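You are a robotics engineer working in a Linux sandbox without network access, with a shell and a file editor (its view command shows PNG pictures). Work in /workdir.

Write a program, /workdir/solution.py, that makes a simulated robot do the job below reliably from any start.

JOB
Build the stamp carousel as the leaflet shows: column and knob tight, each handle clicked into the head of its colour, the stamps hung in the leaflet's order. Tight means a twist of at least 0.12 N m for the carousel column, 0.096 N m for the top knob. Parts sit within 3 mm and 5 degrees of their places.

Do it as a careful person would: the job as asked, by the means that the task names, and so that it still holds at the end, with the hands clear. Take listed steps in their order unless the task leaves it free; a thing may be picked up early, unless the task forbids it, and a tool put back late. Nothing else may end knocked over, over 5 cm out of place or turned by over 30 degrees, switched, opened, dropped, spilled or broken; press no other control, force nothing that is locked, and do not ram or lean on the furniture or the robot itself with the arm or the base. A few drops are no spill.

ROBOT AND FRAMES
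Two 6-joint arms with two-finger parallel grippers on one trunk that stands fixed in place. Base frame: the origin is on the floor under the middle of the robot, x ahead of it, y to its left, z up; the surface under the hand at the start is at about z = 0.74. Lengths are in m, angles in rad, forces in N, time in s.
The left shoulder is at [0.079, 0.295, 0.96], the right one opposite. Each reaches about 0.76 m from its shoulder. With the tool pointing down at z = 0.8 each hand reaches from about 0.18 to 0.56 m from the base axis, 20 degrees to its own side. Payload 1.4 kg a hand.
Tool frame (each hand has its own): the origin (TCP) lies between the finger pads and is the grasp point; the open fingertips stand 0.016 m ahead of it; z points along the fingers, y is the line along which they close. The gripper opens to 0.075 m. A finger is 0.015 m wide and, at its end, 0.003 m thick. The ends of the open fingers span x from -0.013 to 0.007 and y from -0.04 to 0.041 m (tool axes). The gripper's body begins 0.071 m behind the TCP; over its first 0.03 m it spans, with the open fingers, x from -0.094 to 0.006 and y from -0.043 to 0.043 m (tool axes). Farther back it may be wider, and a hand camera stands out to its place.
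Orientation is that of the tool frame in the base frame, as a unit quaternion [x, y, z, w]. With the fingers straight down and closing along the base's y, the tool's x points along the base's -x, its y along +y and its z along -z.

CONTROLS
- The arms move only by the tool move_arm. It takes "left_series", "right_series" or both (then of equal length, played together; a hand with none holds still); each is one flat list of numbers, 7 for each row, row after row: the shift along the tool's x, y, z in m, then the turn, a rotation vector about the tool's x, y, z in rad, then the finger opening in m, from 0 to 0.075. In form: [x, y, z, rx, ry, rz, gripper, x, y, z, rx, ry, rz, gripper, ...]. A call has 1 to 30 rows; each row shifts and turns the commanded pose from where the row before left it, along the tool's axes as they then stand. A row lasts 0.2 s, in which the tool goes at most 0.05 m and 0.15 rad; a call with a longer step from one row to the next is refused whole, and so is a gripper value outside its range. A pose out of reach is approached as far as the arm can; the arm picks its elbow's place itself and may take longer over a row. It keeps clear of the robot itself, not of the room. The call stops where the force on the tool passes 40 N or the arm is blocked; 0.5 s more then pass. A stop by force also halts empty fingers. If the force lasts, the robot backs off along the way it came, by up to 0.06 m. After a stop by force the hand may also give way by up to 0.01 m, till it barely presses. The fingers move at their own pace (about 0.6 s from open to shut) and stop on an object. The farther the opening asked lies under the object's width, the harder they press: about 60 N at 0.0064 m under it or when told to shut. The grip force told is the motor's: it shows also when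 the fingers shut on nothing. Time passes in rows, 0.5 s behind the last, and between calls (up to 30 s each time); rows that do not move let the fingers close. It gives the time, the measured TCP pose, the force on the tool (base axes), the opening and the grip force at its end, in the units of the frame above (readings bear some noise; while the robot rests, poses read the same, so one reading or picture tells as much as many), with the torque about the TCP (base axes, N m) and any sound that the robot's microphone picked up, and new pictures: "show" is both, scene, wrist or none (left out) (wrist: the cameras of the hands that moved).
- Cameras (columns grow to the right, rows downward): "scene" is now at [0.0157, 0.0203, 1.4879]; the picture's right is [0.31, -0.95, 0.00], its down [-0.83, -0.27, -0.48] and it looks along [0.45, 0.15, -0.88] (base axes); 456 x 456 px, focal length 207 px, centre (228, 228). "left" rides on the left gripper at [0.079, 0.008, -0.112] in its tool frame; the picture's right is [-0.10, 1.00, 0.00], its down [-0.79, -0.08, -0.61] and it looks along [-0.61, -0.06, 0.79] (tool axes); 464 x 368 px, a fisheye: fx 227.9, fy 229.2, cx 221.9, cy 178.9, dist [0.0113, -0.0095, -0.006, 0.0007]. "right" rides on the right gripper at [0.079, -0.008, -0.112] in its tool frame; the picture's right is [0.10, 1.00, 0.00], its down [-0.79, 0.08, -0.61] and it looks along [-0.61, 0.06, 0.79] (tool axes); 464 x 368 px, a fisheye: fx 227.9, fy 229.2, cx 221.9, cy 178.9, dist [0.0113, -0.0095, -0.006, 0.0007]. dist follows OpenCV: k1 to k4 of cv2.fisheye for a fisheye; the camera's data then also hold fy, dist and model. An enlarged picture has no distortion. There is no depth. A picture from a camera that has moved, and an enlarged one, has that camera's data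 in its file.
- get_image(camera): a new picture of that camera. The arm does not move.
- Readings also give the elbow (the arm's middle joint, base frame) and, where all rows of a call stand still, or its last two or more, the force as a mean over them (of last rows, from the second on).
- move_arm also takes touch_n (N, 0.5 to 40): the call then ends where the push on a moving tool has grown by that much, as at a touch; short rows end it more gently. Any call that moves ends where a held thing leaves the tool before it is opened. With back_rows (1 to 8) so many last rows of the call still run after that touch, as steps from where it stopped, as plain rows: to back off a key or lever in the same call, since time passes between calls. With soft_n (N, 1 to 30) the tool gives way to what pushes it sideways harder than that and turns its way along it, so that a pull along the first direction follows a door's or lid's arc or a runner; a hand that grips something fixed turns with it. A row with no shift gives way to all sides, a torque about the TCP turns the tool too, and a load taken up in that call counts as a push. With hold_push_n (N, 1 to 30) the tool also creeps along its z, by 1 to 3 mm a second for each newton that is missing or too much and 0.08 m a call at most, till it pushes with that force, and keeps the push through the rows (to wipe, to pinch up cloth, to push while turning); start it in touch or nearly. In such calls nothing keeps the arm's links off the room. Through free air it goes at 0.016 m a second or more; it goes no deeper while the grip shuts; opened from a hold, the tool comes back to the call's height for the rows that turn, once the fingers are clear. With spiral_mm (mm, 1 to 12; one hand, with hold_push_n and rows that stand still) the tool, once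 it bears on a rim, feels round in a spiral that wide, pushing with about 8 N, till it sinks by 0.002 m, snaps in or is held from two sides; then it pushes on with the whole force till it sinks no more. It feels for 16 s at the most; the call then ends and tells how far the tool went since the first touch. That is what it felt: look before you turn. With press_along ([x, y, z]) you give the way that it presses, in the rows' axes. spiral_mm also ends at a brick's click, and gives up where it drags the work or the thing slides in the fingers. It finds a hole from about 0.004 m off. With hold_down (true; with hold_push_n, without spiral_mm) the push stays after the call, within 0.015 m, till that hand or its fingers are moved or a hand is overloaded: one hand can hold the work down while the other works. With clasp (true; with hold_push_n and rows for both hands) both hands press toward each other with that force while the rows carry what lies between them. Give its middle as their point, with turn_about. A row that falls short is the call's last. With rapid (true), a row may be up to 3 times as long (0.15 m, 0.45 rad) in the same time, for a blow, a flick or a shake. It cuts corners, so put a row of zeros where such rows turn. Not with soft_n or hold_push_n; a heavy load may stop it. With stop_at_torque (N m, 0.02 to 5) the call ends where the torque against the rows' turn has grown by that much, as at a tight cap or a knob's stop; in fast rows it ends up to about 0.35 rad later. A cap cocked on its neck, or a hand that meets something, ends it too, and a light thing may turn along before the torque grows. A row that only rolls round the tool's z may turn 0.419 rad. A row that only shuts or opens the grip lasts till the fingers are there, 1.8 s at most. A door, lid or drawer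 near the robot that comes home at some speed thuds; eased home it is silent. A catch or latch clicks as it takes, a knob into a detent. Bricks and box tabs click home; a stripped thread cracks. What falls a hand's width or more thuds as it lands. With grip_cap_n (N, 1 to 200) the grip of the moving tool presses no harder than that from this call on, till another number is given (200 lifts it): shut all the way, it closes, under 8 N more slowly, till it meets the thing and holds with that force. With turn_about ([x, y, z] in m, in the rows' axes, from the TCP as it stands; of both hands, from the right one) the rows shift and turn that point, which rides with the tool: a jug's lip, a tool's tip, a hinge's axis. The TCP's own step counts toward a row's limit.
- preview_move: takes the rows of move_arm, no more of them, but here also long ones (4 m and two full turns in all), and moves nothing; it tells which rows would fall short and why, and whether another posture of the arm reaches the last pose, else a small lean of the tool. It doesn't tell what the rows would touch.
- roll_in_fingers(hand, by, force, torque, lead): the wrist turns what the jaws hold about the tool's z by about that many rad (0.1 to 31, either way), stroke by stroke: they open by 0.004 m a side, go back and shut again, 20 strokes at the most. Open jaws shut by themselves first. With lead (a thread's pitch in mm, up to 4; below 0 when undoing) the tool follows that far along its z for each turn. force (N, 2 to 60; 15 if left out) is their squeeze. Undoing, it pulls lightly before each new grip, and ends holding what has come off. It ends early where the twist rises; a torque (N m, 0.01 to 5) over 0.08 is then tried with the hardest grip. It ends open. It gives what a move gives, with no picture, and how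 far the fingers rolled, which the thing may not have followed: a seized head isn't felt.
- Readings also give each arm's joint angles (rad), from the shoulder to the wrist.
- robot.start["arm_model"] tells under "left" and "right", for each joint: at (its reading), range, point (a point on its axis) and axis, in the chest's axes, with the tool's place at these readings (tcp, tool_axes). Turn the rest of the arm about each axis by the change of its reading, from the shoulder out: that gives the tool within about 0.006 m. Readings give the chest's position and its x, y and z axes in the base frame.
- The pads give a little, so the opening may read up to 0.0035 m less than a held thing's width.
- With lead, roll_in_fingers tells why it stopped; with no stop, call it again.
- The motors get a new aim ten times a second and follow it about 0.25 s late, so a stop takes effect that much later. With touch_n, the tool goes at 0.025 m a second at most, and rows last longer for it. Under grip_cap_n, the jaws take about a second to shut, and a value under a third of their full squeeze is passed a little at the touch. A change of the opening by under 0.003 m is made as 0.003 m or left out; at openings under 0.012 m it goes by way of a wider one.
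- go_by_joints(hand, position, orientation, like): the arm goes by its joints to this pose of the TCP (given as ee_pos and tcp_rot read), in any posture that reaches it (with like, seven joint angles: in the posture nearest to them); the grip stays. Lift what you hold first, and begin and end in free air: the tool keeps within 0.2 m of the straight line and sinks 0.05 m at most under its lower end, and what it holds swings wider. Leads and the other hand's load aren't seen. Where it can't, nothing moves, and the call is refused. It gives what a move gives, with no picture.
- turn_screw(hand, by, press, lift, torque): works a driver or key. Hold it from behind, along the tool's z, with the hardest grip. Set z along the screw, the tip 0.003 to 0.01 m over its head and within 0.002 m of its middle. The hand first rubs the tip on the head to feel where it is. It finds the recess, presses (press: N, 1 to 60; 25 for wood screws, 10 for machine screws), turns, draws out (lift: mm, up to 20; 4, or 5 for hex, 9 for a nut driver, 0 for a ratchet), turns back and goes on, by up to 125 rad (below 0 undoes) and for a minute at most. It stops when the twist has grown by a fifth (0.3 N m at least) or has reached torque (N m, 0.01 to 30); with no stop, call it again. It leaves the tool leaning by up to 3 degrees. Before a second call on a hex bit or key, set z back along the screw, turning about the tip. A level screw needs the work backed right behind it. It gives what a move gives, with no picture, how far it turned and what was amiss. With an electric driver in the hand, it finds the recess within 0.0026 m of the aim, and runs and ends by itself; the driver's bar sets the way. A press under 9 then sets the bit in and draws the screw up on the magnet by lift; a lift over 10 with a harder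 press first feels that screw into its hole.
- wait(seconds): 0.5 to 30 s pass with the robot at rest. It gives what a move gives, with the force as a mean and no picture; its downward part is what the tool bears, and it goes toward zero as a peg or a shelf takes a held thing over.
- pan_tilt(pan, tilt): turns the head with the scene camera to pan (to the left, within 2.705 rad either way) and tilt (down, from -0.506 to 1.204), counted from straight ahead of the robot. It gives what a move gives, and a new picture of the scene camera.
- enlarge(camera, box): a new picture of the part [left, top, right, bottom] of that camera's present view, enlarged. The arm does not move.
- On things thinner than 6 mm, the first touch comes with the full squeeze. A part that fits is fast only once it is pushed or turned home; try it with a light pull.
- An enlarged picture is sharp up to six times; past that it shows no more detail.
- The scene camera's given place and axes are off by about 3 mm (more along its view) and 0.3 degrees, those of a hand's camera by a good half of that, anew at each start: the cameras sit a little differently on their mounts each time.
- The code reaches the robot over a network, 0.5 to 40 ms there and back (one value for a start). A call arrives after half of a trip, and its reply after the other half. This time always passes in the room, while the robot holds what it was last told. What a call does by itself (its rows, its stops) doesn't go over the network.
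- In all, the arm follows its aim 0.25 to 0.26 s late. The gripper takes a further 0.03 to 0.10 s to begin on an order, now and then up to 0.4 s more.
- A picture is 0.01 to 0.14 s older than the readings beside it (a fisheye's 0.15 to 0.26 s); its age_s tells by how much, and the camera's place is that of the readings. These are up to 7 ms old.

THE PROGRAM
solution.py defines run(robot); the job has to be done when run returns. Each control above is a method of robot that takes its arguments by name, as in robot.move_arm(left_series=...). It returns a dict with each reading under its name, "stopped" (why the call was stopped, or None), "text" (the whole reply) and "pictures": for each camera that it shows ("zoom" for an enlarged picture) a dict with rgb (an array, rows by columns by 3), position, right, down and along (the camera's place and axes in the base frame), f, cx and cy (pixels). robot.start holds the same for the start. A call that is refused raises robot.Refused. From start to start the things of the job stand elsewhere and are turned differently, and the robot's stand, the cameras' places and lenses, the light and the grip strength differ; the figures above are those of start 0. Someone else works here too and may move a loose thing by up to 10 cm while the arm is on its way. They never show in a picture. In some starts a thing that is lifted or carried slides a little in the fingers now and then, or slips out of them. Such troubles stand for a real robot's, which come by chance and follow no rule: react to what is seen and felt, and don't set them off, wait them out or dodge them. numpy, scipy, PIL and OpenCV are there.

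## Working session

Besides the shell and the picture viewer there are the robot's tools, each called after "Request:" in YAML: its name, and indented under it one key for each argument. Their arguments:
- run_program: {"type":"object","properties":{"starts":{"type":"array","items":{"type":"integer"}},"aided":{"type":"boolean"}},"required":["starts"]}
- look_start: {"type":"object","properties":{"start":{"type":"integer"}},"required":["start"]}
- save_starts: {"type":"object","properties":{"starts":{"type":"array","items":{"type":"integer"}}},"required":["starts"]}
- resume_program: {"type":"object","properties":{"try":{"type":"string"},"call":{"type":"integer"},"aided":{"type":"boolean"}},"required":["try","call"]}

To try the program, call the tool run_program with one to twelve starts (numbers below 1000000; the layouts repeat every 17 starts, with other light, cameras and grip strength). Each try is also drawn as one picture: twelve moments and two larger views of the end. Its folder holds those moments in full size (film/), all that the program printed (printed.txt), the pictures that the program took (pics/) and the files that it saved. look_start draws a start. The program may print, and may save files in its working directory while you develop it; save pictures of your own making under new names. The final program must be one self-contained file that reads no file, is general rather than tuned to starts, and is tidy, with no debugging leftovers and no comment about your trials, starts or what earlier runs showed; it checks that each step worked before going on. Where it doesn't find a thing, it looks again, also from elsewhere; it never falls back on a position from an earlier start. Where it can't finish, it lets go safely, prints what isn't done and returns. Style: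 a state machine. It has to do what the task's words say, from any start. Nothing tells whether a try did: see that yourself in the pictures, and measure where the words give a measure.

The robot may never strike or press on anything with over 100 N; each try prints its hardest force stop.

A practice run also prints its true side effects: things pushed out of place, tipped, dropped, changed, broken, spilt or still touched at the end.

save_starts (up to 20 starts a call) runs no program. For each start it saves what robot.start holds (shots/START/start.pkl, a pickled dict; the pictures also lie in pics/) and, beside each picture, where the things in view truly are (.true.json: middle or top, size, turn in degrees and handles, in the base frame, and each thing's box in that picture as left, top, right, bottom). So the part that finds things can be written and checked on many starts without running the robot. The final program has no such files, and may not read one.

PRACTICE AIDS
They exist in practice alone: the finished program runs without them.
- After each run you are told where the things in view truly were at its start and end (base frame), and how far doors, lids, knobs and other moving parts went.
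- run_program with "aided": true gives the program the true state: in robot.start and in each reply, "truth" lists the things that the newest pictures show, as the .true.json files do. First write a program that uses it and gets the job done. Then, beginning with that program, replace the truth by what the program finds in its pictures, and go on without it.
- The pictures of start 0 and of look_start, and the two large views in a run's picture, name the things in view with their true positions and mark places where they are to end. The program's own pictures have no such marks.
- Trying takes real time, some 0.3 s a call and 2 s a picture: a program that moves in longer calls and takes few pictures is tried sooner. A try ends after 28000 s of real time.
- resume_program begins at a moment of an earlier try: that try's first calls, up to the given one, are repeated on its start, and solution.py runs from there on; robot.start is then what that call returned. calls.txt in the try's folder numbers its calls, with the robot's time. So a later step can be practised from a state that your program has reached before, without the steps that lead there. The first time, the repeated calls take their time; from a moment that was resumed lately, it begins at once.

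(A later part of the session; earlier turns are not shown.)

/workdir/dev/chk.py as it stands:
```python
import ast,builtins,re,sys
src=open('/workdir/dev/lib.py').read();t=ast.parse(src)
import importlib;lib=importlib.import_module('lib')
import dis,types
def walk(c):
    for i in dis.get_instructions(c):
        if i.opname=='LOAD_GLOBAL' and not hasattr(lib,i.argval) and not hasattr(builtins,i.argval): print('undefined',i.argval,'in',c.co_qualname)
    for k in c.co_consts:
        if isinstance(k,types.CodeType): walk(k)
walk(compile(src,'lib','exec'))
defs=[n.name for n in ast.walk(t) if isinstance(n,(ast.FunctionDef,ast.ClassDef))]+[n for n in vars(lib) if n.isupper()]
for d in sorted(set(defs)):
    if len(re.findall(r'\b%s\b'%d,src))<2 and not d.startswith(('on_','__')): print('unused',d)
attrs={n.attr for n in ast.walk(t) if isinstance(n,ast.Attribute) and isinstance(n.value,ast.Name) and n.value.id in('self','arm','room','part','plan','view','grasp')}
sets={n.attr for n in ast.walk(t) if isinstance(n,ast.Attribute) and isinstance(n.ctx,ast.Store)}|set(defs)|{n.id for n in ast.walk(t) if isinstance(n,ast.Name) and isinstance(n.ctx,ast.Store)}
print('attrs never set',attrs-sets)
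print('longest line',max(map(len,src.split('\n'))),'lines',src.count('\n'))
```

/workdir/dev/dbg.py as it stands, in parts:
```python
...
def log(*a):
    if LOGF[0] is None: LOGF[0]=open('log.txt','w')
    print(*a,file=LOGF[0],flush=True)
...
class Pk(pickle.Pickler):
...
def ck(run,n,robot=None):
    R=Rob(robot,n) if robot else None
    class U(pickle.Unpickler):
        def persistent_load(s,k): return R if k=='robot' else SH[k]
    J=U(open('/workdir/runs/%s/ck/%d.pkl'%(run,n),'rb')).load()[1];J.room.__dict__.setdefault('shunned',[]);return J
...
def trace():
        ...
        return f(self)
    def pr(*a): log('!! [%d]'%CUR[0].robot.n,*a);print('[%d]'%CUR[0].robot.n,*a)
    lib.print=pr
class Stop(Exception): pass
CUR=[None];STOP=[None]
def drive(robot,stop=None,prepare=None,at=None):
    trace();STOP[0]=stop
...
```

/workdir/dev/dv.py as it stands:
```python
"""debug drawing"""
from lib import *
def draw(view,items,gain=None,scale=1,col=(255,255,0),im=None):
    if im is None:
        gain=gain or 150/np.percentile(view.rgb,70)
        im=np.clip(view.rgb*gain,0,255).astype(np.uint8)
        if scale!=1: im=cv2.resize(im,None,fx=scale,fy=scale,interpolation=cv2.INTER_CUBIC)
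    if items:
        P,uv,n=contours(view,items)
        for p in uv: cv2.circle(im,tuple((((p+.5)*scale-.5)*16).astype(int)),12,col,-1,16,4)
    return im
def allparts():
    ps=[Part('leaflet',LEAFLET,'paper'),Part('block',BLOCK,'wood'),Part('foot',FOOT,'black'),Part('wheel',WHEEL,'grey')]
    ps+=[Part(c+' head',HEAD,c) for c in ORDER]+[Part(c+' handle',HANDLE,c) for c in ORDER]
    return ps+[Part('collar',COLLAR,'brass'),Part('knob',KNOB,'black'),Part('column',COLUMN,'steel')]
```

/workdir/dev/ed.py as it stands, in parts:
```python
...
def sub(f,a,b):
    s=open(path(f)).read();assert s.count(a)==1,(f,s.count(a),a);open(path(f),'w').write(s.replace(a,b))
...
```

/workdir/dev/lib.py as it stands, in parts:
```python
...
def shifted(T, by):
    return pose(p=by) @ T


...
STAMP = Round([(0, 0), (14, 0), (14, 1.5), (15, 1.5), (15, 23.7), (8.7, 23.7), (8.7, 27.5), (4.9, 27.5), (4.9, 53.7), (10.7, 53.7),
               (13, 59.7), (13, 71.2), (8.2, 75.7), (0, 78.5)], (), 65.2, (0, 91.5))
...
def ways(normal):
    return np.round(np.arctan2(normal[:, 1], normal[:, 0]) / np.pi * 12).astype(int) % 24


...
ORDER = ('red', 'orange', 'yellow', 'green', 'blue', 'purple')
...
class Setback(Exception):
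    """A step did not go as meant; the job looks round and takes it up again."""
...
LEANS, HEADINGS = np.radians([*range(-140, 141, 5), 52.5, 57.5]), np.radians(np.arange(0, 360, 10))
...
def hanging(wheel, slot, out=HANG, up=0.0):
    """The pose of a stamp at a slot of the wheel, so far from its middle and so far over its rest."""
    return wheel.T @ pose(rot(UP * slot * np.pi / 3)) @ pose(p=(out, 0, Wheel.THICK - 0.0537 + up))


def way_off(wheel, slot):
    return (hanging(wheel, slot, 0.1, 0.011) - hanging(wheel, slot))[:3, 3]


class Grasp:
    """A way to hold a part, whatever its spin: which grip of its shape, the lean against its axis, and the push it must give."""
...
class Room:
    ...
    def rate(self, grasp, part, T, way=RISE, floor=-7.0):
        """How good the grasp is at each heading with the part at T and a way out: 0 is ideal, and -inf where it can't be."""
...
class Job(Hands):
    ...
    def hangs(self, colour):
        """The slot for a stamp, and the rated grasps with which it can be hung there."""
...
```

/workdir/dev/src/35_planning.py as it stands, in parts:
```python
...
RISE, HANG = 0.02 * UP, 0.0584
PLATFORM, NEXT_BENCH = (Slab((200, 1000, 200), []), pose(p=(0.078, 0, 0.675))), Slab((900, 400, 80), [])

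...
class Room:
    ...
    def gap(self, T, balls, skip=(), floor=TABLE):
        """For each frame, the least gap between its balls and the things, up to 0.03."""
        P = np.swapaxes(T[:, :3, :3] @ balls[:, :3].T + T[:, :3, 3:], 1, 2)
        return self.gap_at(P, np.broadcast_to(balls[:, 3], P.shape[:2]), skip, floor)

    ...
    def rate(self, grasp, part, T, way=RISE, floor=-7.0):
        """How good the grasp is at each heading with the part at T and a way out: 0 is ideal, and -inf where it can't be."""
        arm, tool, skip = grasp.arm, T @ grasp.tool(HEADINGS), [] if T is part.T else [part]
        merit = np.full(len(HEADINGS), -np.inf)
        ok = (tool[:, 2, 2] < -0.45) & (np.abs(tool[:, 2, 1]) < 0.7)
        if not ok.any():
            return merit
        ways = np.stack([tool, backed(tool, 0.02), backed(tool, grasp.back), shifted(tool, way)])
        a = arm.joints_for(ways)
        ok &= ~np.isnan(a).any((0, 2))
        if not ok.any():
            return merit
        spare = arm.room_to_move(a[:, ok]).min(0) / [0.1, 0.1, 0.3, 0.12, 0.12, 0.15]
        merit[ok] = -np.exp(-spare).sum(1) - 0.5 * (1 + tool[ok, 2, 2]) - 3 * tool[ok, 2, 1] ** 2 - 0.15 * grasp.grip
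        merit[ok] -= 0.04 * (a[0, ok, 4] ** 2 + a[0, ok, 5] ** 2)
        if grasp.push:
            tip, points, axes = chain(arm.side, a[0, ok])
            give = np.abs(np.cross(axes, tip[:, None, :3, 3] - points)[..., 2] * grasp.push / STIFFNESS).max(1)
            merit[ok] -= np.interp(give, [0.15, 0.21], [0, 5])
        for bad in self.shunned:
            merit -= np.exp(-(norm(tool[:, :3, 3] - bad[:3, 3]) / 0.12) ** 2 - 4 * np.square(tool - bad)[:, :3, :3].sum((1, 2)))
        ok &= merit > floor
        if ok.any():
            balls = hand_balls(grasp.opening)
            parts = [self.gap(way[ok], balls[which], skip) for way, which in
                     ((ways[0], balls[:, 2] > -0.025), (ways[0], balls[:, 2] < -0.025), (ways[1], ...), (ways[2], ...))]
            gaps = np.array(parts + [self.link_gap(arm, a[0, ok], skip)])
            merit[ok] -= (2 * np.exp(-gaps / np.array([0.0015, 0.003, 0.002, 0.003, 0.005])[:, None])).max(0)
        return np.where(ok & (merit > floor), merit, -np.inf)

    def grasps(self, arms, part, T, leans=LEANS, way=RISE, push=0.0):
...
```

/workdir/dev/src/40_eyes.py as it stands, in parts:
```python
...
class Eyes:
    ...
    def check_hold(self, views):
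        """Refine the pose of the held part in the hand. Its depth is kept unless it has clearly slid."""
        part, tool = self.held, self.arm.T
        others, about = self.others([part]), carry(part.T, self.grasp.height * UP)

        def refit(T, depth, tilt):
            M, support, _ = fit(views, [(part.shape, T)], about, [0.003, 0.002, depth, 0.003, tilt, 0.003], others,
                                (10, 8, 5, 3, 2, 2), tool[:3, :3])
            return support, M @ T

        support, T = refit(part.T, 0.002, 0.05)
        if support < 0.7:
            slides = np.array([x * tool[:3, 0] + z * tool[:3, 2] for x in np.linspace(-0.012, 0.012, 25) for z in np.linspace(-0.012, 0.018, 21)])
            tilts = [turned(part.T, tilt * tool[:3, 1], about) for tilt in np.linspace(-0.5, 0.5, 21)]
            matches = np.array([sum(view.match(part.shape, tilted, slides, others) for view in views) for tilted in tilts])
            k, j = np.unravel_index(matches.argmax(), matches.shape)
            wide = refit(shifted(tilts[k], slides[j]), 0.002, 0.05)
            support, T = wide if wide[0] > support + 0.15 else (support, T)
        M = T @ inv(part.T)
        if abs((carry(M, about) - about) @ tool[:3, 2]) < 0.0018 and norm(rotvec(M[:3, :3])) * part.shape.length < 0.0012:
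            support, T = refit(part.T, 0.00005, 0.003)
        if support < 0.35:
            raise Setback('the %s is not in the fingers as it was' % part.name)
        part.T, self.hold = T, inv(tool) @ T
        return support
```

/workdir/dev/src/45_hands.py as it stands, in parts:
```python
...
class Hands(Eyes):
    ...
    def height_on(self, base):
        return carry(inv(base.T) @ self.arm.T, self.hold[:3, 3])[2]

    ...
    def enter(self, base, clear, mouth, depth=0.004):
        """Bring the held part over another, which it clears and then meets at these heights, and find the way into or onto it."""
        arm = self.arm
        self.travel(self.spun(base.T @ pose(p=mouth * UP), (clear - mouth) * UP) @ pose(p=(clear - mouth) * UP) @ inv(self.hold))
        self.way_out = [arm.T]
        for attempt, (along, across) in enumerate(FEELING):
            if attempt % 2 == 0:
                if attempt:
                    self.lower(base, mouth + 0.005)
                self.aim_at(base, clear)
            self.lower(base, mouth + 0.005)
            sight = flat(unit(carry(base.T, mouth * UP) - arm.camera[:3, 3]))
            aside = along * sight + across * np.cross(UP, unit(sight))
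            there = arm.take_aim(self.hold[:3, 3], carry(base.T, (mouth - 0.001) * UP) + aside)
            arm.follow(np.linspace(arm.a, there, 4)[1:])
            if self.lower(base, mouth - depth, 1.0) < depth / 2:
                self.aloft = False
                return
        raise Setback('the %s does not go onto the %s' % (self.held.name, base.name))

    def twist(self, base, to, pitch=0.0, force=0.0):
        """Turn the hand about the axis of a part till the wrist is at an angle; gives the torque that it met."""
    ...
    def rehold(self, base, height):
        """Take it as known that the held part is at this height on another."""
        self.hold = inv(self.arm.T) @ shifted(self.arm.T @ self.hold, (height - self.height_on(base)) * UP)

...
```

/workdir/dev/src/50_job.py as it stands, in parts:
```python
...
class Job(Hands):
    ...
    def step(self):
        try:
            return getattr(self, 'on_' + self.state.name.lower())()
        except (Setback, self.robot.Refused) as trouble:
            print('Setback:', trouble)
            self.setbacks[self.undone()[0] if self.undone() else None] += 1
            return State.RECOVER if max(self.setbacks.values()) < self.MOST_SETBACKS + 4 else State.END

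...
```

View /workdir/tmp/m.png

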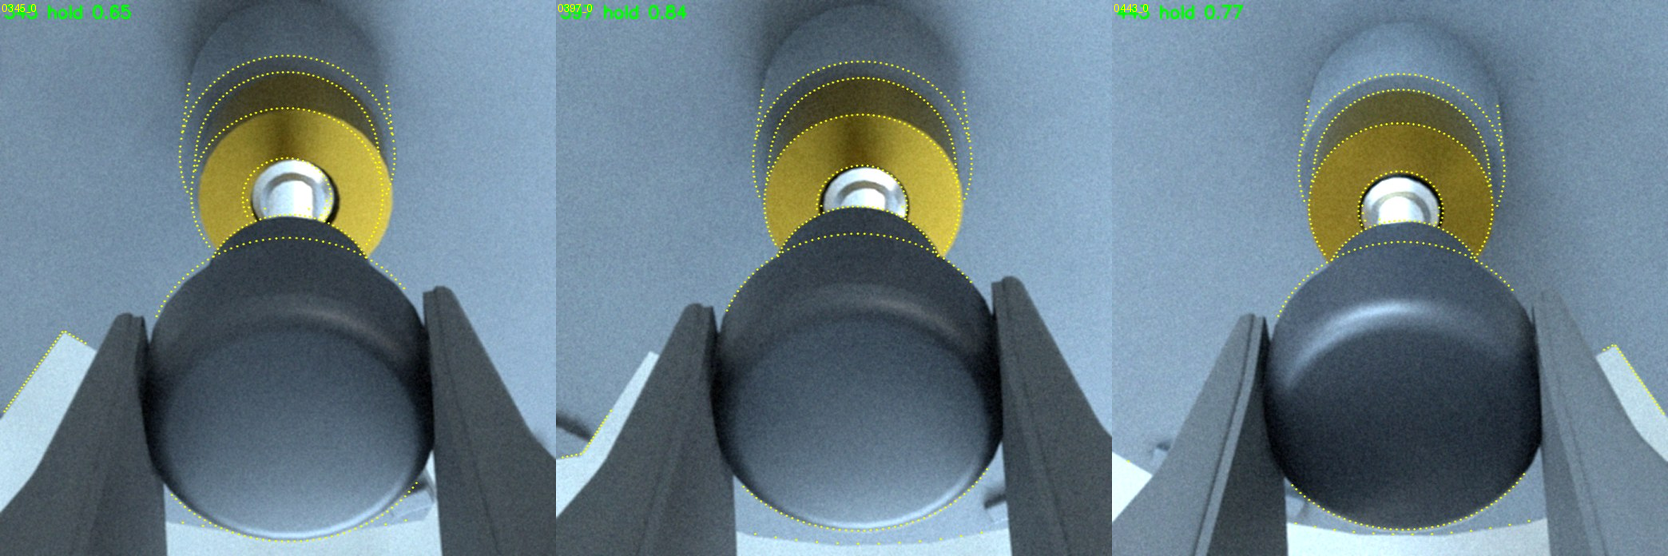

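```bash
cd /workdir/dev; cat ed.py; python3 - <<'E'
from ed import *
sub('40_eyes.py',"""            support, T = refit(part.T, 0.00005, 0.003)
""","""            kept = refit(part.T, 0.00005, 0.003)
            support, T = kept if kept[0] > support - 0.1 else (support, T)
""")
sub('45_hands.py',"""                self.aloft = False
                return
        raise Setback('the %s does not go onto""","""                self.aloft = False
                return
            if 0.001 < self.height_on(base) - mouth < 0.0045:
                self.rehold(base, mouth)
        raise Setback('the %s does not go onto""")
sub('35_planning.py',"""PLATFORM, NEXT_BENCH =""","""SIGHT_LINE = np.outer(np.linspace(0.3, 0.9, 7), [0.079, 0, -0.112, 0])
PLATFORM, NEXT_BENCH =""")
sub('35_planning.py',"""[:, None])).max(0)
""","""[:, None])).max(0)
            merit[ok] -= np.interp(self.gap(ways[3, ok], SIGHT_LINE, [part], None), [0, 0.008], [1, 0])
""")
E
python3 build.py; python3 chk.py; grep -n "^== \|take \|!!" ../runs/056_start49/log.txt | sed -n 1,60p | grep -n "\[4[0-9][0-9]\]"; ls ../runs/056_start49/ck | sort -n | tr '\n' ' '; cat fake.py
```

```text
def path(f): return '/workdir/dev/src/'+f.split('/')[-1]
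def sub(f,a,b):
    s=open(path(f)).read();assert s.count(a)==1,(f,s.count(a),a);open(path(f),'w').write(s.replace(a,b))
def between(f,a,b,new):
    s=open(path(f)).read();assert s.count(a)==1,(f,s.count(a),a);i=s.index(a);j=s.index(b,i+1) if b else len(s)
    open(path(f),'w').write(s[:i]+new+s[j:])
attrs never set set()
longest line 146 lines 2223
22:224:== [400] LOOK ['red stamp']  robot 870 s, real 1219 s
23:226:== [410] JOIN ['red stamp']  robot 874 s, real 1229 s
24:227:  [410] take red handle left grip 1 lean 60 merit -0.89 at [407.5  57.3 753.6]
25:239:== [435] LOOK ['red stamp']  robot 924 s, real 1284 s
26:243:== [445] PRESS ['red stamp']  robot 932 s, real 1296 s
27:244:  [445] take red handle right grip 0 lean 10 merit -0.12 at [ 454.  -183.3  806.7]
28:253:== [457] LOOK ['red stamp']  robot 956 s, real 1317 s
29:255:== [467] HANG ['red stamp']  robot 962 s, real 1329 s
30:256:  [467] take red stamp left grip 0 lean 40 merit -0.38 at [ 454.7 -182.9  805.2]
31:265:!! [480] Setback: the red stamp is not in the fingers as it was
32:266:== [480] RECOVER ['red stamp']  robot 999 s, real 1381 s
33:272:== [488] LOOK ['red stamp']  robot 1022 s, real 1418 s
34:274:== [498] HANG ['red stamp']  robot 1028 s, real 1429 s
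35:275:  [498] take red stamp left grip 0 lean 20 merit -0.27 at [588.1 287.7 805.2]
2.pkl 14.pkl 39.pkl 53.pkl 63.pkl 77.pkl 88.pkl 108.pkl 186.pkl 196.pkl 220.pkl 230.pkl 255.pkl 265.pkl 294.pkl 400.pkl 410.pkl 435.pkl 445.pkl 457.pkl 467.pkl 480.pkl 488.pkl 498.pkl 525.pkl 535.pkl 550.pkl 560.pkl 586.pkl 596.pkl 609.pkl 624.pkl 634.pkl 650.pkl 660.pkl 687.pkl 697.pkl 709.pkl 719.pkl 746.pkl 756.pkl 790.pkl 800.pkl 814.pkl 817.pkl 827.pkl 839.pkl 849.pkl 877.pkl 887.pkl 906.pkl 916.pkl 947.pkl 957.pkl 970.pkl 986.pkl 996.pkl 1018.pkl 1028.pkl 1056.pkl 1066.pkl 1077.pkl 1092.pkl 1102.pkl """offline kinematic run of the job: perfect execution, no pictures"""
from lib import *
import lib,pickle,sys,time
from dv import *
np.set_printoptions(precision=2,suppress=True,linewidth=200)
class Ref(Exception): pass
class FR:
    Refused=Ref
    def __init__(s,st): s.start=st
    def go_by_joints(s,**k): raise Ref()
class FA(Arm):
    def follow(self,path,grip=None,force=(0,0,0),dwell=2,**o):
        path=np.array(path);assert not np.isnan(path).any()
        self._a=path[-1];self.grip=self.grip if grip is None else grip;self.opening=self.grip or self.opening
        if force[2]<-10: self.clicked=True
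        return np.zeros(6),np.zeros(6)
    a=property(lambda s:s._a)
    def set_grip(self,o,**k): self.grip=o;self.opening=o or self.job.grasp.width-.0015
    def settle(self,*a,**k): return True
class FJ(Job):
    def __init__(s,k):
        st=pickle.load(open('/workdir/shots/%d/start.pkl'%k,'rb'));lib.Arm=FA;super().__init__(FR(st));s.k=k;s.log=[];s.worst=0
        C=pickle.load(open('/workdir/tmp/cal_%d.pkl'%k,'rb'))
        for A in s.arms:
            A._a=PARKED[A.side];A.job=s;x=Calibration.USUAL.copy();o=C[A.side][1];x[:6]=o[:6];x[12:18]=o[12:18];A.cal.use(x);A.cal.sightings=[1]
        for n,T in pickle.load(open('/workdir/tmp/map_%d.pkl'%k,'rb')): s.room[n].T=T
    def survey(s):
        s.use(None)
        if DRAW: frames.append(picture(s))
    def look(s,*a): s.others()
    def enlarged(s,*a): pass
    def sight(s,*a): return 1
    def check_hold(s,*a): return 1
    def lower(s,base,h,f=0.):
        rest={'column':.027,'wheel':.095,'collar':.119,'knob':.1383}.get(s.held.name,0)
        if s.held.name=='knob' and f==1.: rest=0
        return super().lower(base,max(h,rest),f)+max(h,rest)-h
    def screw(s,base,*a):
        s.twist(base,1.85);s.twist(base,-1.85)
    def take(s,part,g,h=None):
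        m=s.room.rate(g,part,part.T).max();s.log.append('%s[%s%d %d %.1f'%(short(part.name),g.arm.side[0].upper(),g.grip,round(np.degrees(g.lean)),m));s.worst=min(s.worst,m);super().take(part,g,h)
    def spun(s,goal,way=RISE):
        m=s.room.rate(s.grasp,s.held,goal,way).max();s.worst=min(s.worst,m)
        s.log[-1]+=' %.1f]%s'%(m,{'put':'>%.0f,%.0f'%tuple(goal[:2,3]*100),'enter':'IN','hang':'HANG'}[sys._getframe(1).f_code.co_name]);return super().spun(goal,way)
    def drag(s,part,g,h,site):
        d=norm(flat(site-part.place));super().drag(part,g,h,site);s.log[-1]+=']drag%.0f'%(d*100)
def short(n):
    w=n.split();return n if len(w)==1 else w[0][0]+{'head':'H','handle':'h','stamp':'S'}[w[1]]
COLS=dict(red=(220,0,0),orange=(255,130,0),yellow=(220,200,0),green=(0,160,0),blue=(0,80,255),purple=(150,0,200),brass=(150,120,0),wood=(200,170,120),black=(0,0,0),grey=(120,120,120),steel=(0,170,170),paper=(220,220,220))
def picture(J):
    im=np.full((330,480,3),255,np.uint8);f=lambda P:np.stack([(0.6-P[...,1])*500,(0.8-P[...,0])*500],-1).astype(np.int32)
    for p in sorted([p for p in J.room.parts.values() if p.T is not None],key=lambda p:p.T[2,3]):
        for b in p.shape.blocks(): cv2.fillConvexPoly(im,cv2.convexHull(f(carry(p.T,b))),COLS[p.colour])
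    if J.room.ground is not None: cv2.rectangle(im,*map(tuple,f(J.room.ground)),(0,0,0))
    if J.site is not None: cv2.circle(im,tuple(f(J.site)),40,(255,0,0))
    cv2.putText(im,'%d: %s'%(J.k,J.log[-1] if J.log else ''),(5,20),0,.6,(0,0,0),2);return im
DRAW=1;frames=[]
if __name__=='__main__':
    for k in map(int,sys.argv[1:]):
        t=time.time();J=FJ(k);J.MOST_SETBACKS=2;J.MOST_STEPS=130;frames.clear();J.run()
        print('##',k,'%.0fs'%(time.time()-t),'site',J.site,'n',len(J.log),'worst %.1f'%J.worst,'\n  ',' '.join(J.log),flush=True)
        pickle.dump(frames,open('/workdir/tmp/fr_%d.pkl'%k,'wb'))
```

```bash
cd /workdir/dev; cat > t19.py <<'E'
from dbg import *
np.set_printoptions(precision=2)
J=ck('056_start49',467)
for A in J.arms: pass
for c in ORDER:
    slot,p=J.hangs(c);print(c,slot,[(round(m,2),g.arm.side[0],g.grip,round(np.degrees(g.lean))) for m,g in p[:9]])
E
python3 t19.py; (timeout 560 python3 fake.py 15 8 13 > /workdir/tmp/f1.txt 2>&1 &) ; timeout 540 python3 fake.py 5 3 11 > /workdir/tmp/f2.txt 2>&1; cat /workdir/tmp/f1.txt /workdir/tmp/f2.txt
```

```text
red 0 [(np.float64(-0.19), 'l', 0, 20), (np.float64(-0.25), 'l', 1, 20), (np.float64(-0.27), 'l', 0, 30), (np.float64(-0.28), 'l', 0, 10), (np.float64(-0.29), 'l', 1, 30), (np.float64(-0.34), 'l', 1, 10), (np.float64(-0.57), 'l', 0, -30), (np.float64(-0.59), 'l', 1, -30), (np.float64(-0.6), 'l', 0, -20)]
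orange 1 [(np.float64(-0.18), 'l', 0, 20), (np.float64(-0.19), 'l', 0, 10), (np.float64(-0.25), 'l', 1, 20), (np.float64(-0.25), 'l', 1, 10), (np.float64(-0.3), 'l', 0, 0), (np.float64(-0.3), 'l', 0, 30), (np.float64(-0.32), 'l', 0, 40), (np.float64(-0.34), 'l', 1, 30), (np.float64(-0.36), 'l', 0, -10)]
yellow 2 [(np.float64(-0.17), 'l', 0, 0), (np.float64(-0.22), 'l', 0, 20), (np.float64(-0.24), 'l', 0, 10), (np.float64(-0.28), 'l', 1, 0), (np.float64(-0.29), 'l', 0, -10), (np.float64(-0.3), 'l', 1, 20), (np.float64(-0.31), 'l', 1, 10), (np.float64(-0.32), 'l', 0, 30), (np.float64(-0.34), 'l', 1, 30)]
green 3 [(np.float64(-0.19), 'l', 0, 10), (np.float64(-0.25), 'l', 0, 20), (np.float64(-0.27), 'l', 1, 10), (np.float64(-0.3), 'l', 1, 20), (np.float64(-0.32), 'l', 0, -10), (np.float64(-0.38), 'l', 0, -20), (np.float64(-0.39), 'l', 0, 30), (np.float64(-0.39), 'l', 1, -10), (np.float64(-0.4), 'l', 1, -20)]
blue 4 [(np.float64(-0.18), 'l', 0, 0), (np.float64(-0.22), 'l', 0, 10), (np.float64(-0.23), 'l', 0, 20), (np.float64(-0.29), 'l', 1, 0), (np.float64(-0.29), 'l', 0, -10), (np.float64(-0.3), 'l', 1, 10), (np.float64(-0.31), 'l', 1, 20), (np.float64(-0.32), 'l', 0, 30), (np.float64(-0.34), 'l', 1, 30)]
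purple 5 [(np.float64(-0.18), 'l', 0, 20), (np.float64(-0.2), 'l', 0, 10), (np.float64(-0.25), 'l', 1, 20), (np.float64(-0.26), 'l', 1, 10), (np.float64(-0.29), 'l', 0, 30), (np.float64(-0.32), 'l', 0, 0), (np.float64(-0.32), 'l', 0, 40), (np.float64(-0.33), 'l', 1, 30), (np.float64(-0.38), 'l', 0, -10)]
The stamp carousel is built.
## 15 89s site [0.4  0.32 0.  ] n 24 worst -1.6 
   foot[L0 5 -0.9]drag11 column[L1 -55 -0.7 -0.5]>40,20 column[L0 0 -0.2 -0.1]IN wheel[L1 10 -0.3 -0.2]IN collar[L0 10 -0.8 -0.0]IN knob[L0 0 -0.1 -0.3]IN rh[L1 60 -0.8 -0.4]IN rh[R0 10 -0.1 rS[L0 50 -0.3 -1.1]HANG oh[R1 -65 -1.6 -0.4]>42,17 oh[L0 50 -0.3 -0.2]IN oh[L0 10 -0.2 -0.2]HANG yh[L0 50 -0.6 -0.2]IN yh[R0 10 -0.1 yS[L0 30 -0.2 -0.3]HANG gH[L0 45 -0.3 -0.4]>45,14 gh[L1 58 -0.6 -0.5]IN gh[L0 10 -0.1 -0.2]HANG bh[L0 -55 -0.3 -0.4]>43,15 bh[L0 50 -0.3 -0.2]IN bh[L0 0 -0.4 -0.1]HANG ph[L0 -75 -0.2 -0.2]>42,17 ph[L0 50 -0.3 -0.2]IN ph[L0 20 -0.2 -0.2]HANG
The stamp carousel is built.
## 8 155s site [0.41 0.19 0.  ] n 27 worst -2.2 
   oH[L0 -5 -0.2 -0.2]>30,29 rh[L0 -80 -0.1 -0.2]>36,-8 gh[R1 -85 -0.6 -0.3]>27,11 knob[L0 0 -0.1 -0.1]>30,36 foot[L0 15 -1.3]drag10 column[L1 120 -0.6 -0.6]>28,-13 column[R1 60 -0.9 -0.5]>30,17 column[L0 0 -0.2 -0.2]IN wheel[L0 10 -0.5 -0.1]IN collar[L0 0 -0.5 -0.3]IN knob[L0 0 -0.2 -0.4]IN rh[R0 60 -0.3 -0.3]IN rh[L0 20 -0.2 -0.2]HANG oh[R1 60 -1.0 -0.5]IN oh[L0 20 -0.3 -0.2]HANG yh[R0 85 -0.1 -0.1]>35,-12 yh[L0 60 -0.5 -0.3]IN yh[L0 20 -1.3 -0.2]HANG gH[R0 50 -0.5 -0.4]>53,6 gh[R0 60 -0.4 -0.3]IN gh[L0 20 -0.3 -0.2]HANG bh[R1 60 -0.6 -0.4]IN bh[R0 40 -2.2 bS[R0 40 -0.3 -0.3]HANG ph[R0 115 -0.6 -0.4]>33,-12 ph[R0 50 -0.3 -0.4]IN ph[L0 20 -0.1 -0.2]HANG
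The stamp carousel is built.
## 13 98s site [0.39 0.31 0.  ] n 25 worst -1.4 
   column[L2 60 -0.9 -0.8]>39,10 foot[L0 10 -1.0]drag19 column[L0 0 -0.3 -0.1]IN wheel[L1 10 -0.4 -0.2]IN collar[L0 0 -0.5 -0.2]IN knob[L0 50 -0.3 -0.3]>40,14 knob[L0 0 -0.1 -0.3]IN rh[R0 -55 -0.2 -0.4]>46,18 rh[L0 53 -0.3 -0.3]IN rh[L0 20 -0.1 -0.2]HANG oH[R0 50 -0.4 -0.3]>45,16 oh[R0 60 -0.4 -0.3]IN oh[L0 10 -0.1 -0.2]HANG yh[R0 60 -0.5 -0.3]IN yh[L0 30 -1.4 yS[L0 30 -0.3 -0.4]HANG gh[R0 80 -0.1 -0.4]>41,-8 gh[R0 50 -0.4 -0.2]IN gh[L0 20 -0.9 -0.3]HANG bh[R0 -80 -0.1 -0.1]>43,-14 bh[R0 50 -0.4 -0.3]IN bh[L0 0 -0.2 -0.2]HANG ph[L0 115 -0.4 -0.5]>45,13 ph[L0 50 -0.4 -0.2]IN ph[L0 20 -0.4 -0.2]HANG
The stamp carousel is built.
## 5 157s site [0.36 0.3  0.  ] n 27 worst -2.0 
   column[L1 -55 -0.9 -0.5]>32,8 foot[L0 5 -1.0]drag25 column[L0 0 -0.2 -0.1]IN wheel[L0 0 -0.5 -0.1]IN collar[L0 20 -1.1 -0.1]IN knob[L0 30 -0.2 -0.2]>40,13 knob[L0 0 -0.1 -0.2]IN rH[R0 -10 -0.2 -0.2]>33,-8 rh[L0 85 -0.2 -0.2]>41,16 rh[L0 60 -0.3 -0.4]IN rh[L0 10 -0.2 -0.2]HANG oh[L0 -80 -0.4 -0.2]>41,16 oh[L0 60 -0.3 -0.3]IN oh[L0 20 -0.9 -0.2]HANG yh[L0 -85 -0.2 -0.3]>34,-11 yh[R0 50 -0.3 -0.3]IN yh[L0 0 -0.1 -0.2]HANG gH[R0 10 -0.2 -0.4]>37,9 gh[R0 120 -0.3 -0.4]>34,-11 gh[R0 50 -0.3 -0.2]IN gh[L0 10 -0.1 -0.3]HANG bh[R3 120 -2.0 -0.6]>39,6 bh[L0 50 -0.3 -0.2]IN bh[L0 10 -0.2 -0.2]HANG ph[R1 125 -0.7 -0.3]>38,7 ph[L0 50 -0.3 -0.2]IN ph[L0 20 -0.8 -0.2]HANG
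The stamp carousel is built.
## 3 116s site [0.43 0.26 0.  ] n 27 worst -1.8 
   ph[L0 -80 -0.1 -0.2]>49,11 collar[L0 0 -0.6 -0.5]>38,40 column[L1 60 -0.7 -0.6]>38,46 foot[L0 20 -1.4]drag17 column[L0 0 -0.2 -0.2]IN wheel[L0 10 -0.5 -0.1]IN collar[L0 0 -0.5 -0.2]IN knob[L0 0 -0.1 -0.3]IN rh[R0 90 -0.2 -0.4]>52,-22 rh[R0 60 -0.6 -0.4]IN rh[L0 20 -0.1 -0.2]HANG oh[R0 85 -0.1 -0.3]>43,-15 oh[R0 50 -0.4 -0.3]IN oh[L0 20 -1.5 -0.2]HANG yh[L0 -80 -0.1 -0.1]>42,3 yh[R0 50 -0.4 -0.3]IN yh[L0 0 -0.4 -0.1]HANG gH[R0 50 -0.7 -0.3]>40,11 gh[R3 125 -1.8 -0.9]>41,-16 gh[R0 53 -0.4 -0.2]IN gh[L0 10 -0.1 -0.2]HANG bh[R0 -85 -0.1 -0.2]>39,-10 bh[R0 50 -0.3 -0.3]IN bh[L0 0 -0.2 -0.2]HANG ph[L0 55 -0.4 -0.2]IN ph[R0 0 -0.1 pS[L0 30 -0.3 -0.3]HANG
The stamp carousel is built.
## 11 134s site [0.41 0.17 0.  ] n 24 worst -1.2 
   yH[L0 15 -0.2 -0.2]>50,32 foot[L0 5 -0.9]drag5 column[L1 -45 -0.6 -0.5]>34,8 column[L0 0 -0.2 -0.2]IN wheel[L0 0 -0.4 -0.3]IN collar[L0 -20 -1.2 -0.3]IN knob[L0 0 -0.4 -0.4]IN rh[L1 80 -0.9 -0.2]>25,24 rh[L0 50 -0.3 -0.2]IN rh[L0 20 -0.2 -0.2]HANG oH[R0 -5 -0.1 -0.1]>33,-10 oh[R0 -45 -0.3 -0.2]>27,25 oh[L0 60 -0.4 -0.4]IN oh[L0 20 -0.1 -0.2]HANG yh[R0 -60 -0.2 -0.3]>27,25 yh[L0 60 -0.4 -0.5]IN yh[L0 10 -0.1 -0.2]HANG gh[R0 105 -0.5 -0.3]>30,-8 gh[R0 60 -0.2 -0.4]IN gh[L0 10 -0.1 -0.2]HANG bh[R1 58 -0.7 -0.8]IN bh[L0 10 -0.2 -0.2]HANG ph[R0 60 -0.3 -0.3]IN ph[L0 10 -0.2 -0.2]HANG
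```

```bash
cd /workdir/dev; grep -n "SIGHT_LINE" src/*.py; grep -n "kept" src/40_eyes.py; grep -n "rehold" src/45_hands.py; cat /workdir/solution.py; pgrep -af python | head
cat > t19.py <<'E'
from dbg import *
np.set_printoptions(precision=2)
J=ck('056_start49',467);R=J.room;w=R['wheel'];st=R['red stamp']
for slot in (0,1,3):
  for lean in (20,30,40,50,-30):
    g=Grasp(J.left,STAMP,0,np.radians(lean));T=hanging(w,slot);m=R.rate(g,st,T,way_off(w,slot));h=m.argmax()
    tool=shifted(T@g.tool(HEADINGS),way_off(w,slot));gap=R.gap(tool,SIGHT_LINE,[st],None)
    print(slot,lean,'best %.2f heading %d gap %.3f'%(m[h],h,gap[h]),[(k,round(float(m[k]),1),round(float(gap[k])*1e3)) for k in range(36) if m[k]>-3])
E
python3 t19.py
```

```text
src/35_planning.py:5:SIGHT_LINE = np.outer(np.linspace(0.3, 0.9, 7), [0.079, 0, -0.112, 0])
src/35_planning.py:216:            merit[ok] -= np.interp(self.gap(ways[3, ok], SIGHT_LINE, [part], None), [0, 0.008], [1, 0])
151:        """Refine the pose of the held part in the hand. Its depth is kept unless it has clearly slid."""
170:            kept = refit(part.T, 0.00005, 0.003)
171:            support, T = kept if kept[0] > support - 0.1 else (support, T)
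211:                self.rehold(base, mouth)
226:    def rehold(self, base, height):
235:        self.rehold(base, start)
253:            self.rehold(base, height)
import sys
sys.path.insert(0,'/workdir/dev')
from dbg import *
def run(robot):
    drive(robot, stop=lambda J: sum(J.setbacks.values())>=9)
0 20 best -0.19 heading 0 gap 0.025 [(0, -0.2, 25), (1, -0.2, 27), (2, -0.2, 30), (3, -0.2, 30), (4, -0.4, 30), (5, -1.0, 30), (6, -2.2, 30), (7, -2.2, 30), (8, -1.4, 30), (9, -1.3, 30), (10, -1.7, 30), (26, -1.3, 30), (27, -1.1, 30), (28, -1.3, 30), (29, -2.2, 30), (30, -2.1, 30), (31, -1.0, 30), (32, -0.4, 30), (33, -0.2, 30), (34, -0.2, 30), (35, -0.2, 27)]
0 30 best -0.27 heading 0 gap 0.009 [(0, -0.3, 9), (1, -0.3, 13), (2, -0.4, 24), (3, -1.9, 30), (8, -1.4, 30), (9, -1.5, 30), (27, -1.1, 30), (28, -1.3, 30), (33, -1.9, 30), (34, -0.4, 24), (35, -0.3, 13)]
0 40 best -1.16 heading 28 gap 0.030 [(0, -1.3, -5), (1, -2.0, 3), (8, -1.4, 30), (27, -1.3, 30), (28, -1.2, 30), (35, -2.0, 3)]
0 50 best -1.02 heading 28 gap 0.030 [(0, -2.3, -6), (7, -2.6, 30), (8, -1.7, 30), (28, -1.0, 30), (29, -2.5, 30)]
0 -30 best -0.57 heading 10 gap 0.030 [(9, -0.7, 30), (10, -0.6, 30), (26, -0.7, 30), (27, -1.2, 30)]
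1 20 best -0.18 heading 33 gap 0.030 [(0, -0.2, 25), (1, -0.3, 27), (2, -0.3, 30), (3, -0.4, 30), (4, -0.8, 30), (5, -2.0, 30), (20, -1.4, 30), (21, -0.8, 30), (22, -0.9, 30), (23, -1.4, 30), (24, -1.1, 30), (25, -0.6, 30), (26, -0.4, 30), (27, -0.7, 30), (28, -1.1, 30), (29, -2.0, 30), (30, -2.0, 30), (31, -1.0, 30), (32, -0.4, 30), (33, -0.2, 30), (34, -0.2, 30), (35, -0.2, 27)]
1 30 best -0.30 heading 35 gap 0.013 [(0, -0.3, 9), (1, -0.3, 13), (2, -0.5, 24), (3, -2.2, 30), (21, -1.2, 30), (22, -0.6, 30), (23, -0.4, 30), (24, -0.4, 30), (25, -0.4, 30), (26, -0.3, 30), (27, -0.5, 30), (28, -1.0, 30), (33, -1.9, 30), (34, -0.4, 24), (35, -0.3, 13)]
1 40 best -0.32 heading 26 gap 0.030 [(0, -1.3, -5), (1, -2.0, 3), (22, -0.8, 30), (23, -0.5, 30), (24, -0.4, 30), (25, -0.3, 30), (26, -0.3, 30), (27, -0.4, 30), (28, -0.9, 30), (35, -2.0, 3)]
1 50 best -0.41 heading 26 gap 0.030 [(0, -2.3, -6), (22, -1.6, 30), (23, -0.6, 30), (24, -0.5, 30), (25, -0.4, 30), (26, -0.4, 30), (27, -0.4, 30), (28, -0.7, 30), (29, -2.5, 30)]
1 -30 best -0.42 heading 5 gap 0.030 [(3, -0.8, 30), (4, -0.5, 30), (5, -0.4, 30), (6, -0.5, 30), (7, -0.8, 30)]
3 20 best -0.25 heading 18 gap 0.030 [(8, -1.5, 30), (9, -0.9, 30), (10, -0.6, 30), (11, -0.6, 30), (12, -1.2, 30), (13, -1.3, 30), (14, -0.8, 30), (15, -0.4, 30), (16, -0.2, 30), (17, -0.2, 30), (18, -0.2, 30), (19, -0.2, 30), (20, -0.3, 30), (21, -0.4, 30), (22, -0.8, 30), (23, -1.3, 30), (24, -1.2, 30), (25, -0.7, 30), (26, -0.6, 30), (27, -1.0, 30), (28, -1.9, 30)]
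3 30 best -0.39 heading 22 gap 0.030 [(8, -1.9, 30), (9, -0.8, 30), (10, -0.5, 30), (11, -0.5, 30), (12, -0.4, 30), (13, -0.4, 30), (14, -0.4, 30), (15, -0.4, 30), (16, -0.4, 30), (17, -0.4, 30), (18, -0.4, 30), (19, -0.4, 30), (20, -0.4, 30), (21, -0.4, 30), (22, -0.4, 30), (23, -0.4, 30), (24, -0.4, 30), (25, -0.5, 30), (26, -0.6, 30), (27, -1.2, 30)]
3 40 best -0.43 heading 23 gap 0.030 [(9, -1.1, 30), (10, -0.6, 30), (11, -0.5, 30), (12, -0.4, 30), (13, -0.4, 30), (14, -0.5, 30), (15, -0.5, 30), (16, -0.5, 30), (17, -0.5, 30), (18, -0.5, 30), (19, -0.5, 30), (20, -0.5, 30), (21, -0.5, 30), (22, -0.4, 30), (23, -0.4, 30), (24, -0.4, 30), (25, -0.5, 30), (26, -0.9, 30)]
3 50 best -0.54 heading 23 gap 0.030 [(10, -1.1, 30), (11, -0.6, 30), (12, -0.6, 30), (13, -0.6, 30), (14, -0.6, 30), (15, -0.7, 30), (16, -0.8, 29), (17, -0.9, 27), (18, -0.9, 27), (19, -0.7, 30), (20, -0.7, 30), (21, -0.6, 30), (22, -0.6, 30), (23, -0.5, 30), (24, -0.6, 30), (25, -0.9, 30)]
3 -30 best -0.42 heading 8 gap 0.030 [(5, -0.7, 30), (6, -0.5, 30), (7, -0.4, 30), (8, -0.4, 30), (9, -0.5, 30), (10, -0.7, 30), (26, -0.6, 30), (27, -0.4, 30), (28, -0.4, 30), (29, -0.5, 30), (30, -0.7, 30), (31, -1.2, 30)]
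```

```bash
cd /workdir/dev; python3 - <<'E'
from ed import *
sub('35_planning.py',"[0, 0.008], [1, 0])","[0, 0.008], [2, 0])")
sub('50_job.py',"        except (Setback, self.robot.Refused) as trouble:\n","        except Exception as trouble:\n")
s=open('dbg.py').read()
a="    def pr(*a): log('!! [%d]'%CUR[0].robot.n,*a);print('[%d]'%CUR[0].robot.n,*a)\n"
b="""    def pr(*a):
        log('!! [%d]'%CUR[0].robot.n,*a);print('[%d]'%CUR[0].robot.n,*a)
        e=sys.exc_info()[1]
        if e is not None and not isinstance(e,Setback): log(traceback.format_exc());print(traceback.format_exc()[-500:])
"""
assert a in s;open('dbg.py','w').write(s.replace(a,b))
E
python3 build.py; python3 chk.py; df -h /workdir | tail -1; du -sh /workdir/runs; cat summ.py
```

```text
attrs never set set()
longest line 146 lines 2223
/dev/vda        252G  6.3G   75G   8% /
4.1G	/workdir/runs
import sys,re,glob,numpy as np
for d in sorted(glob.glob('/workdir/runs/%s*'%sys.argv[1])):
    out=[];L=open(d+'/log.txt').read().splitlines();att=0
    for i,l in enumerate(L):
        s=re.sub(r' +',' ',l).strip().replace('[ ','[').replace('. ',' ').replace('-0 ','0 ');v=[float(x) for x in re.findall(r'-?\d+\.\d*',l)]
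        if l.startswith('!!') or 'STOPPED' in l or 'Traceback' in l or 'Error' in l or 'sought' in l or 'confirm moved' in l and max(map(abs,v[:3]))>2.5 or 'heard' in l and 'snap' not in l: out.append(s[:100])
        elif 'locate' in l and not ('locate' in L[i+1] and L[i+1].split()[0]==l.split()[0]) and not l.startswith('  [%s'%'x') and int(re.findall(r'\d+',l)[0])>45 and (v[0]<.62 or np.linalg.norm(v[1:4])>3): out.append(s)
        elif ' sight ' in l and (v[0]<.62 or np.linalg.norm(v[1:4])>2.5): out.append(s)
        elif ' hold ' in l and (v[0]<.6 or np.linalg.norm(v[1:4])>2.5): out.append(s)
        elif 'settle' in l and np.linalg.norm(v[:2])>2.2: out.append(s)
        elif ' take ' in l and v[0]<-2: out.append(s)
        if re.search(r'lower (30.3|126.0|138.0|19.7) \(1.0',l):
            att+=1
            if v[4]<v[0]+2:
                if att>2: out.append('%s entered at attempt %d'%(' '.join(s.split()[:3]),att))
                att=0
    tl=[re.sub(r' +',' ',l) for l in L if 'wheel tilt' in l]
    print('#',d.split('/')[-1],'\n  '+'\n  '.join(out[:int(sys.argv[2]) if len(sys.argv)>2 else 30]),'\n ',tl[-1] if tl else '')
```

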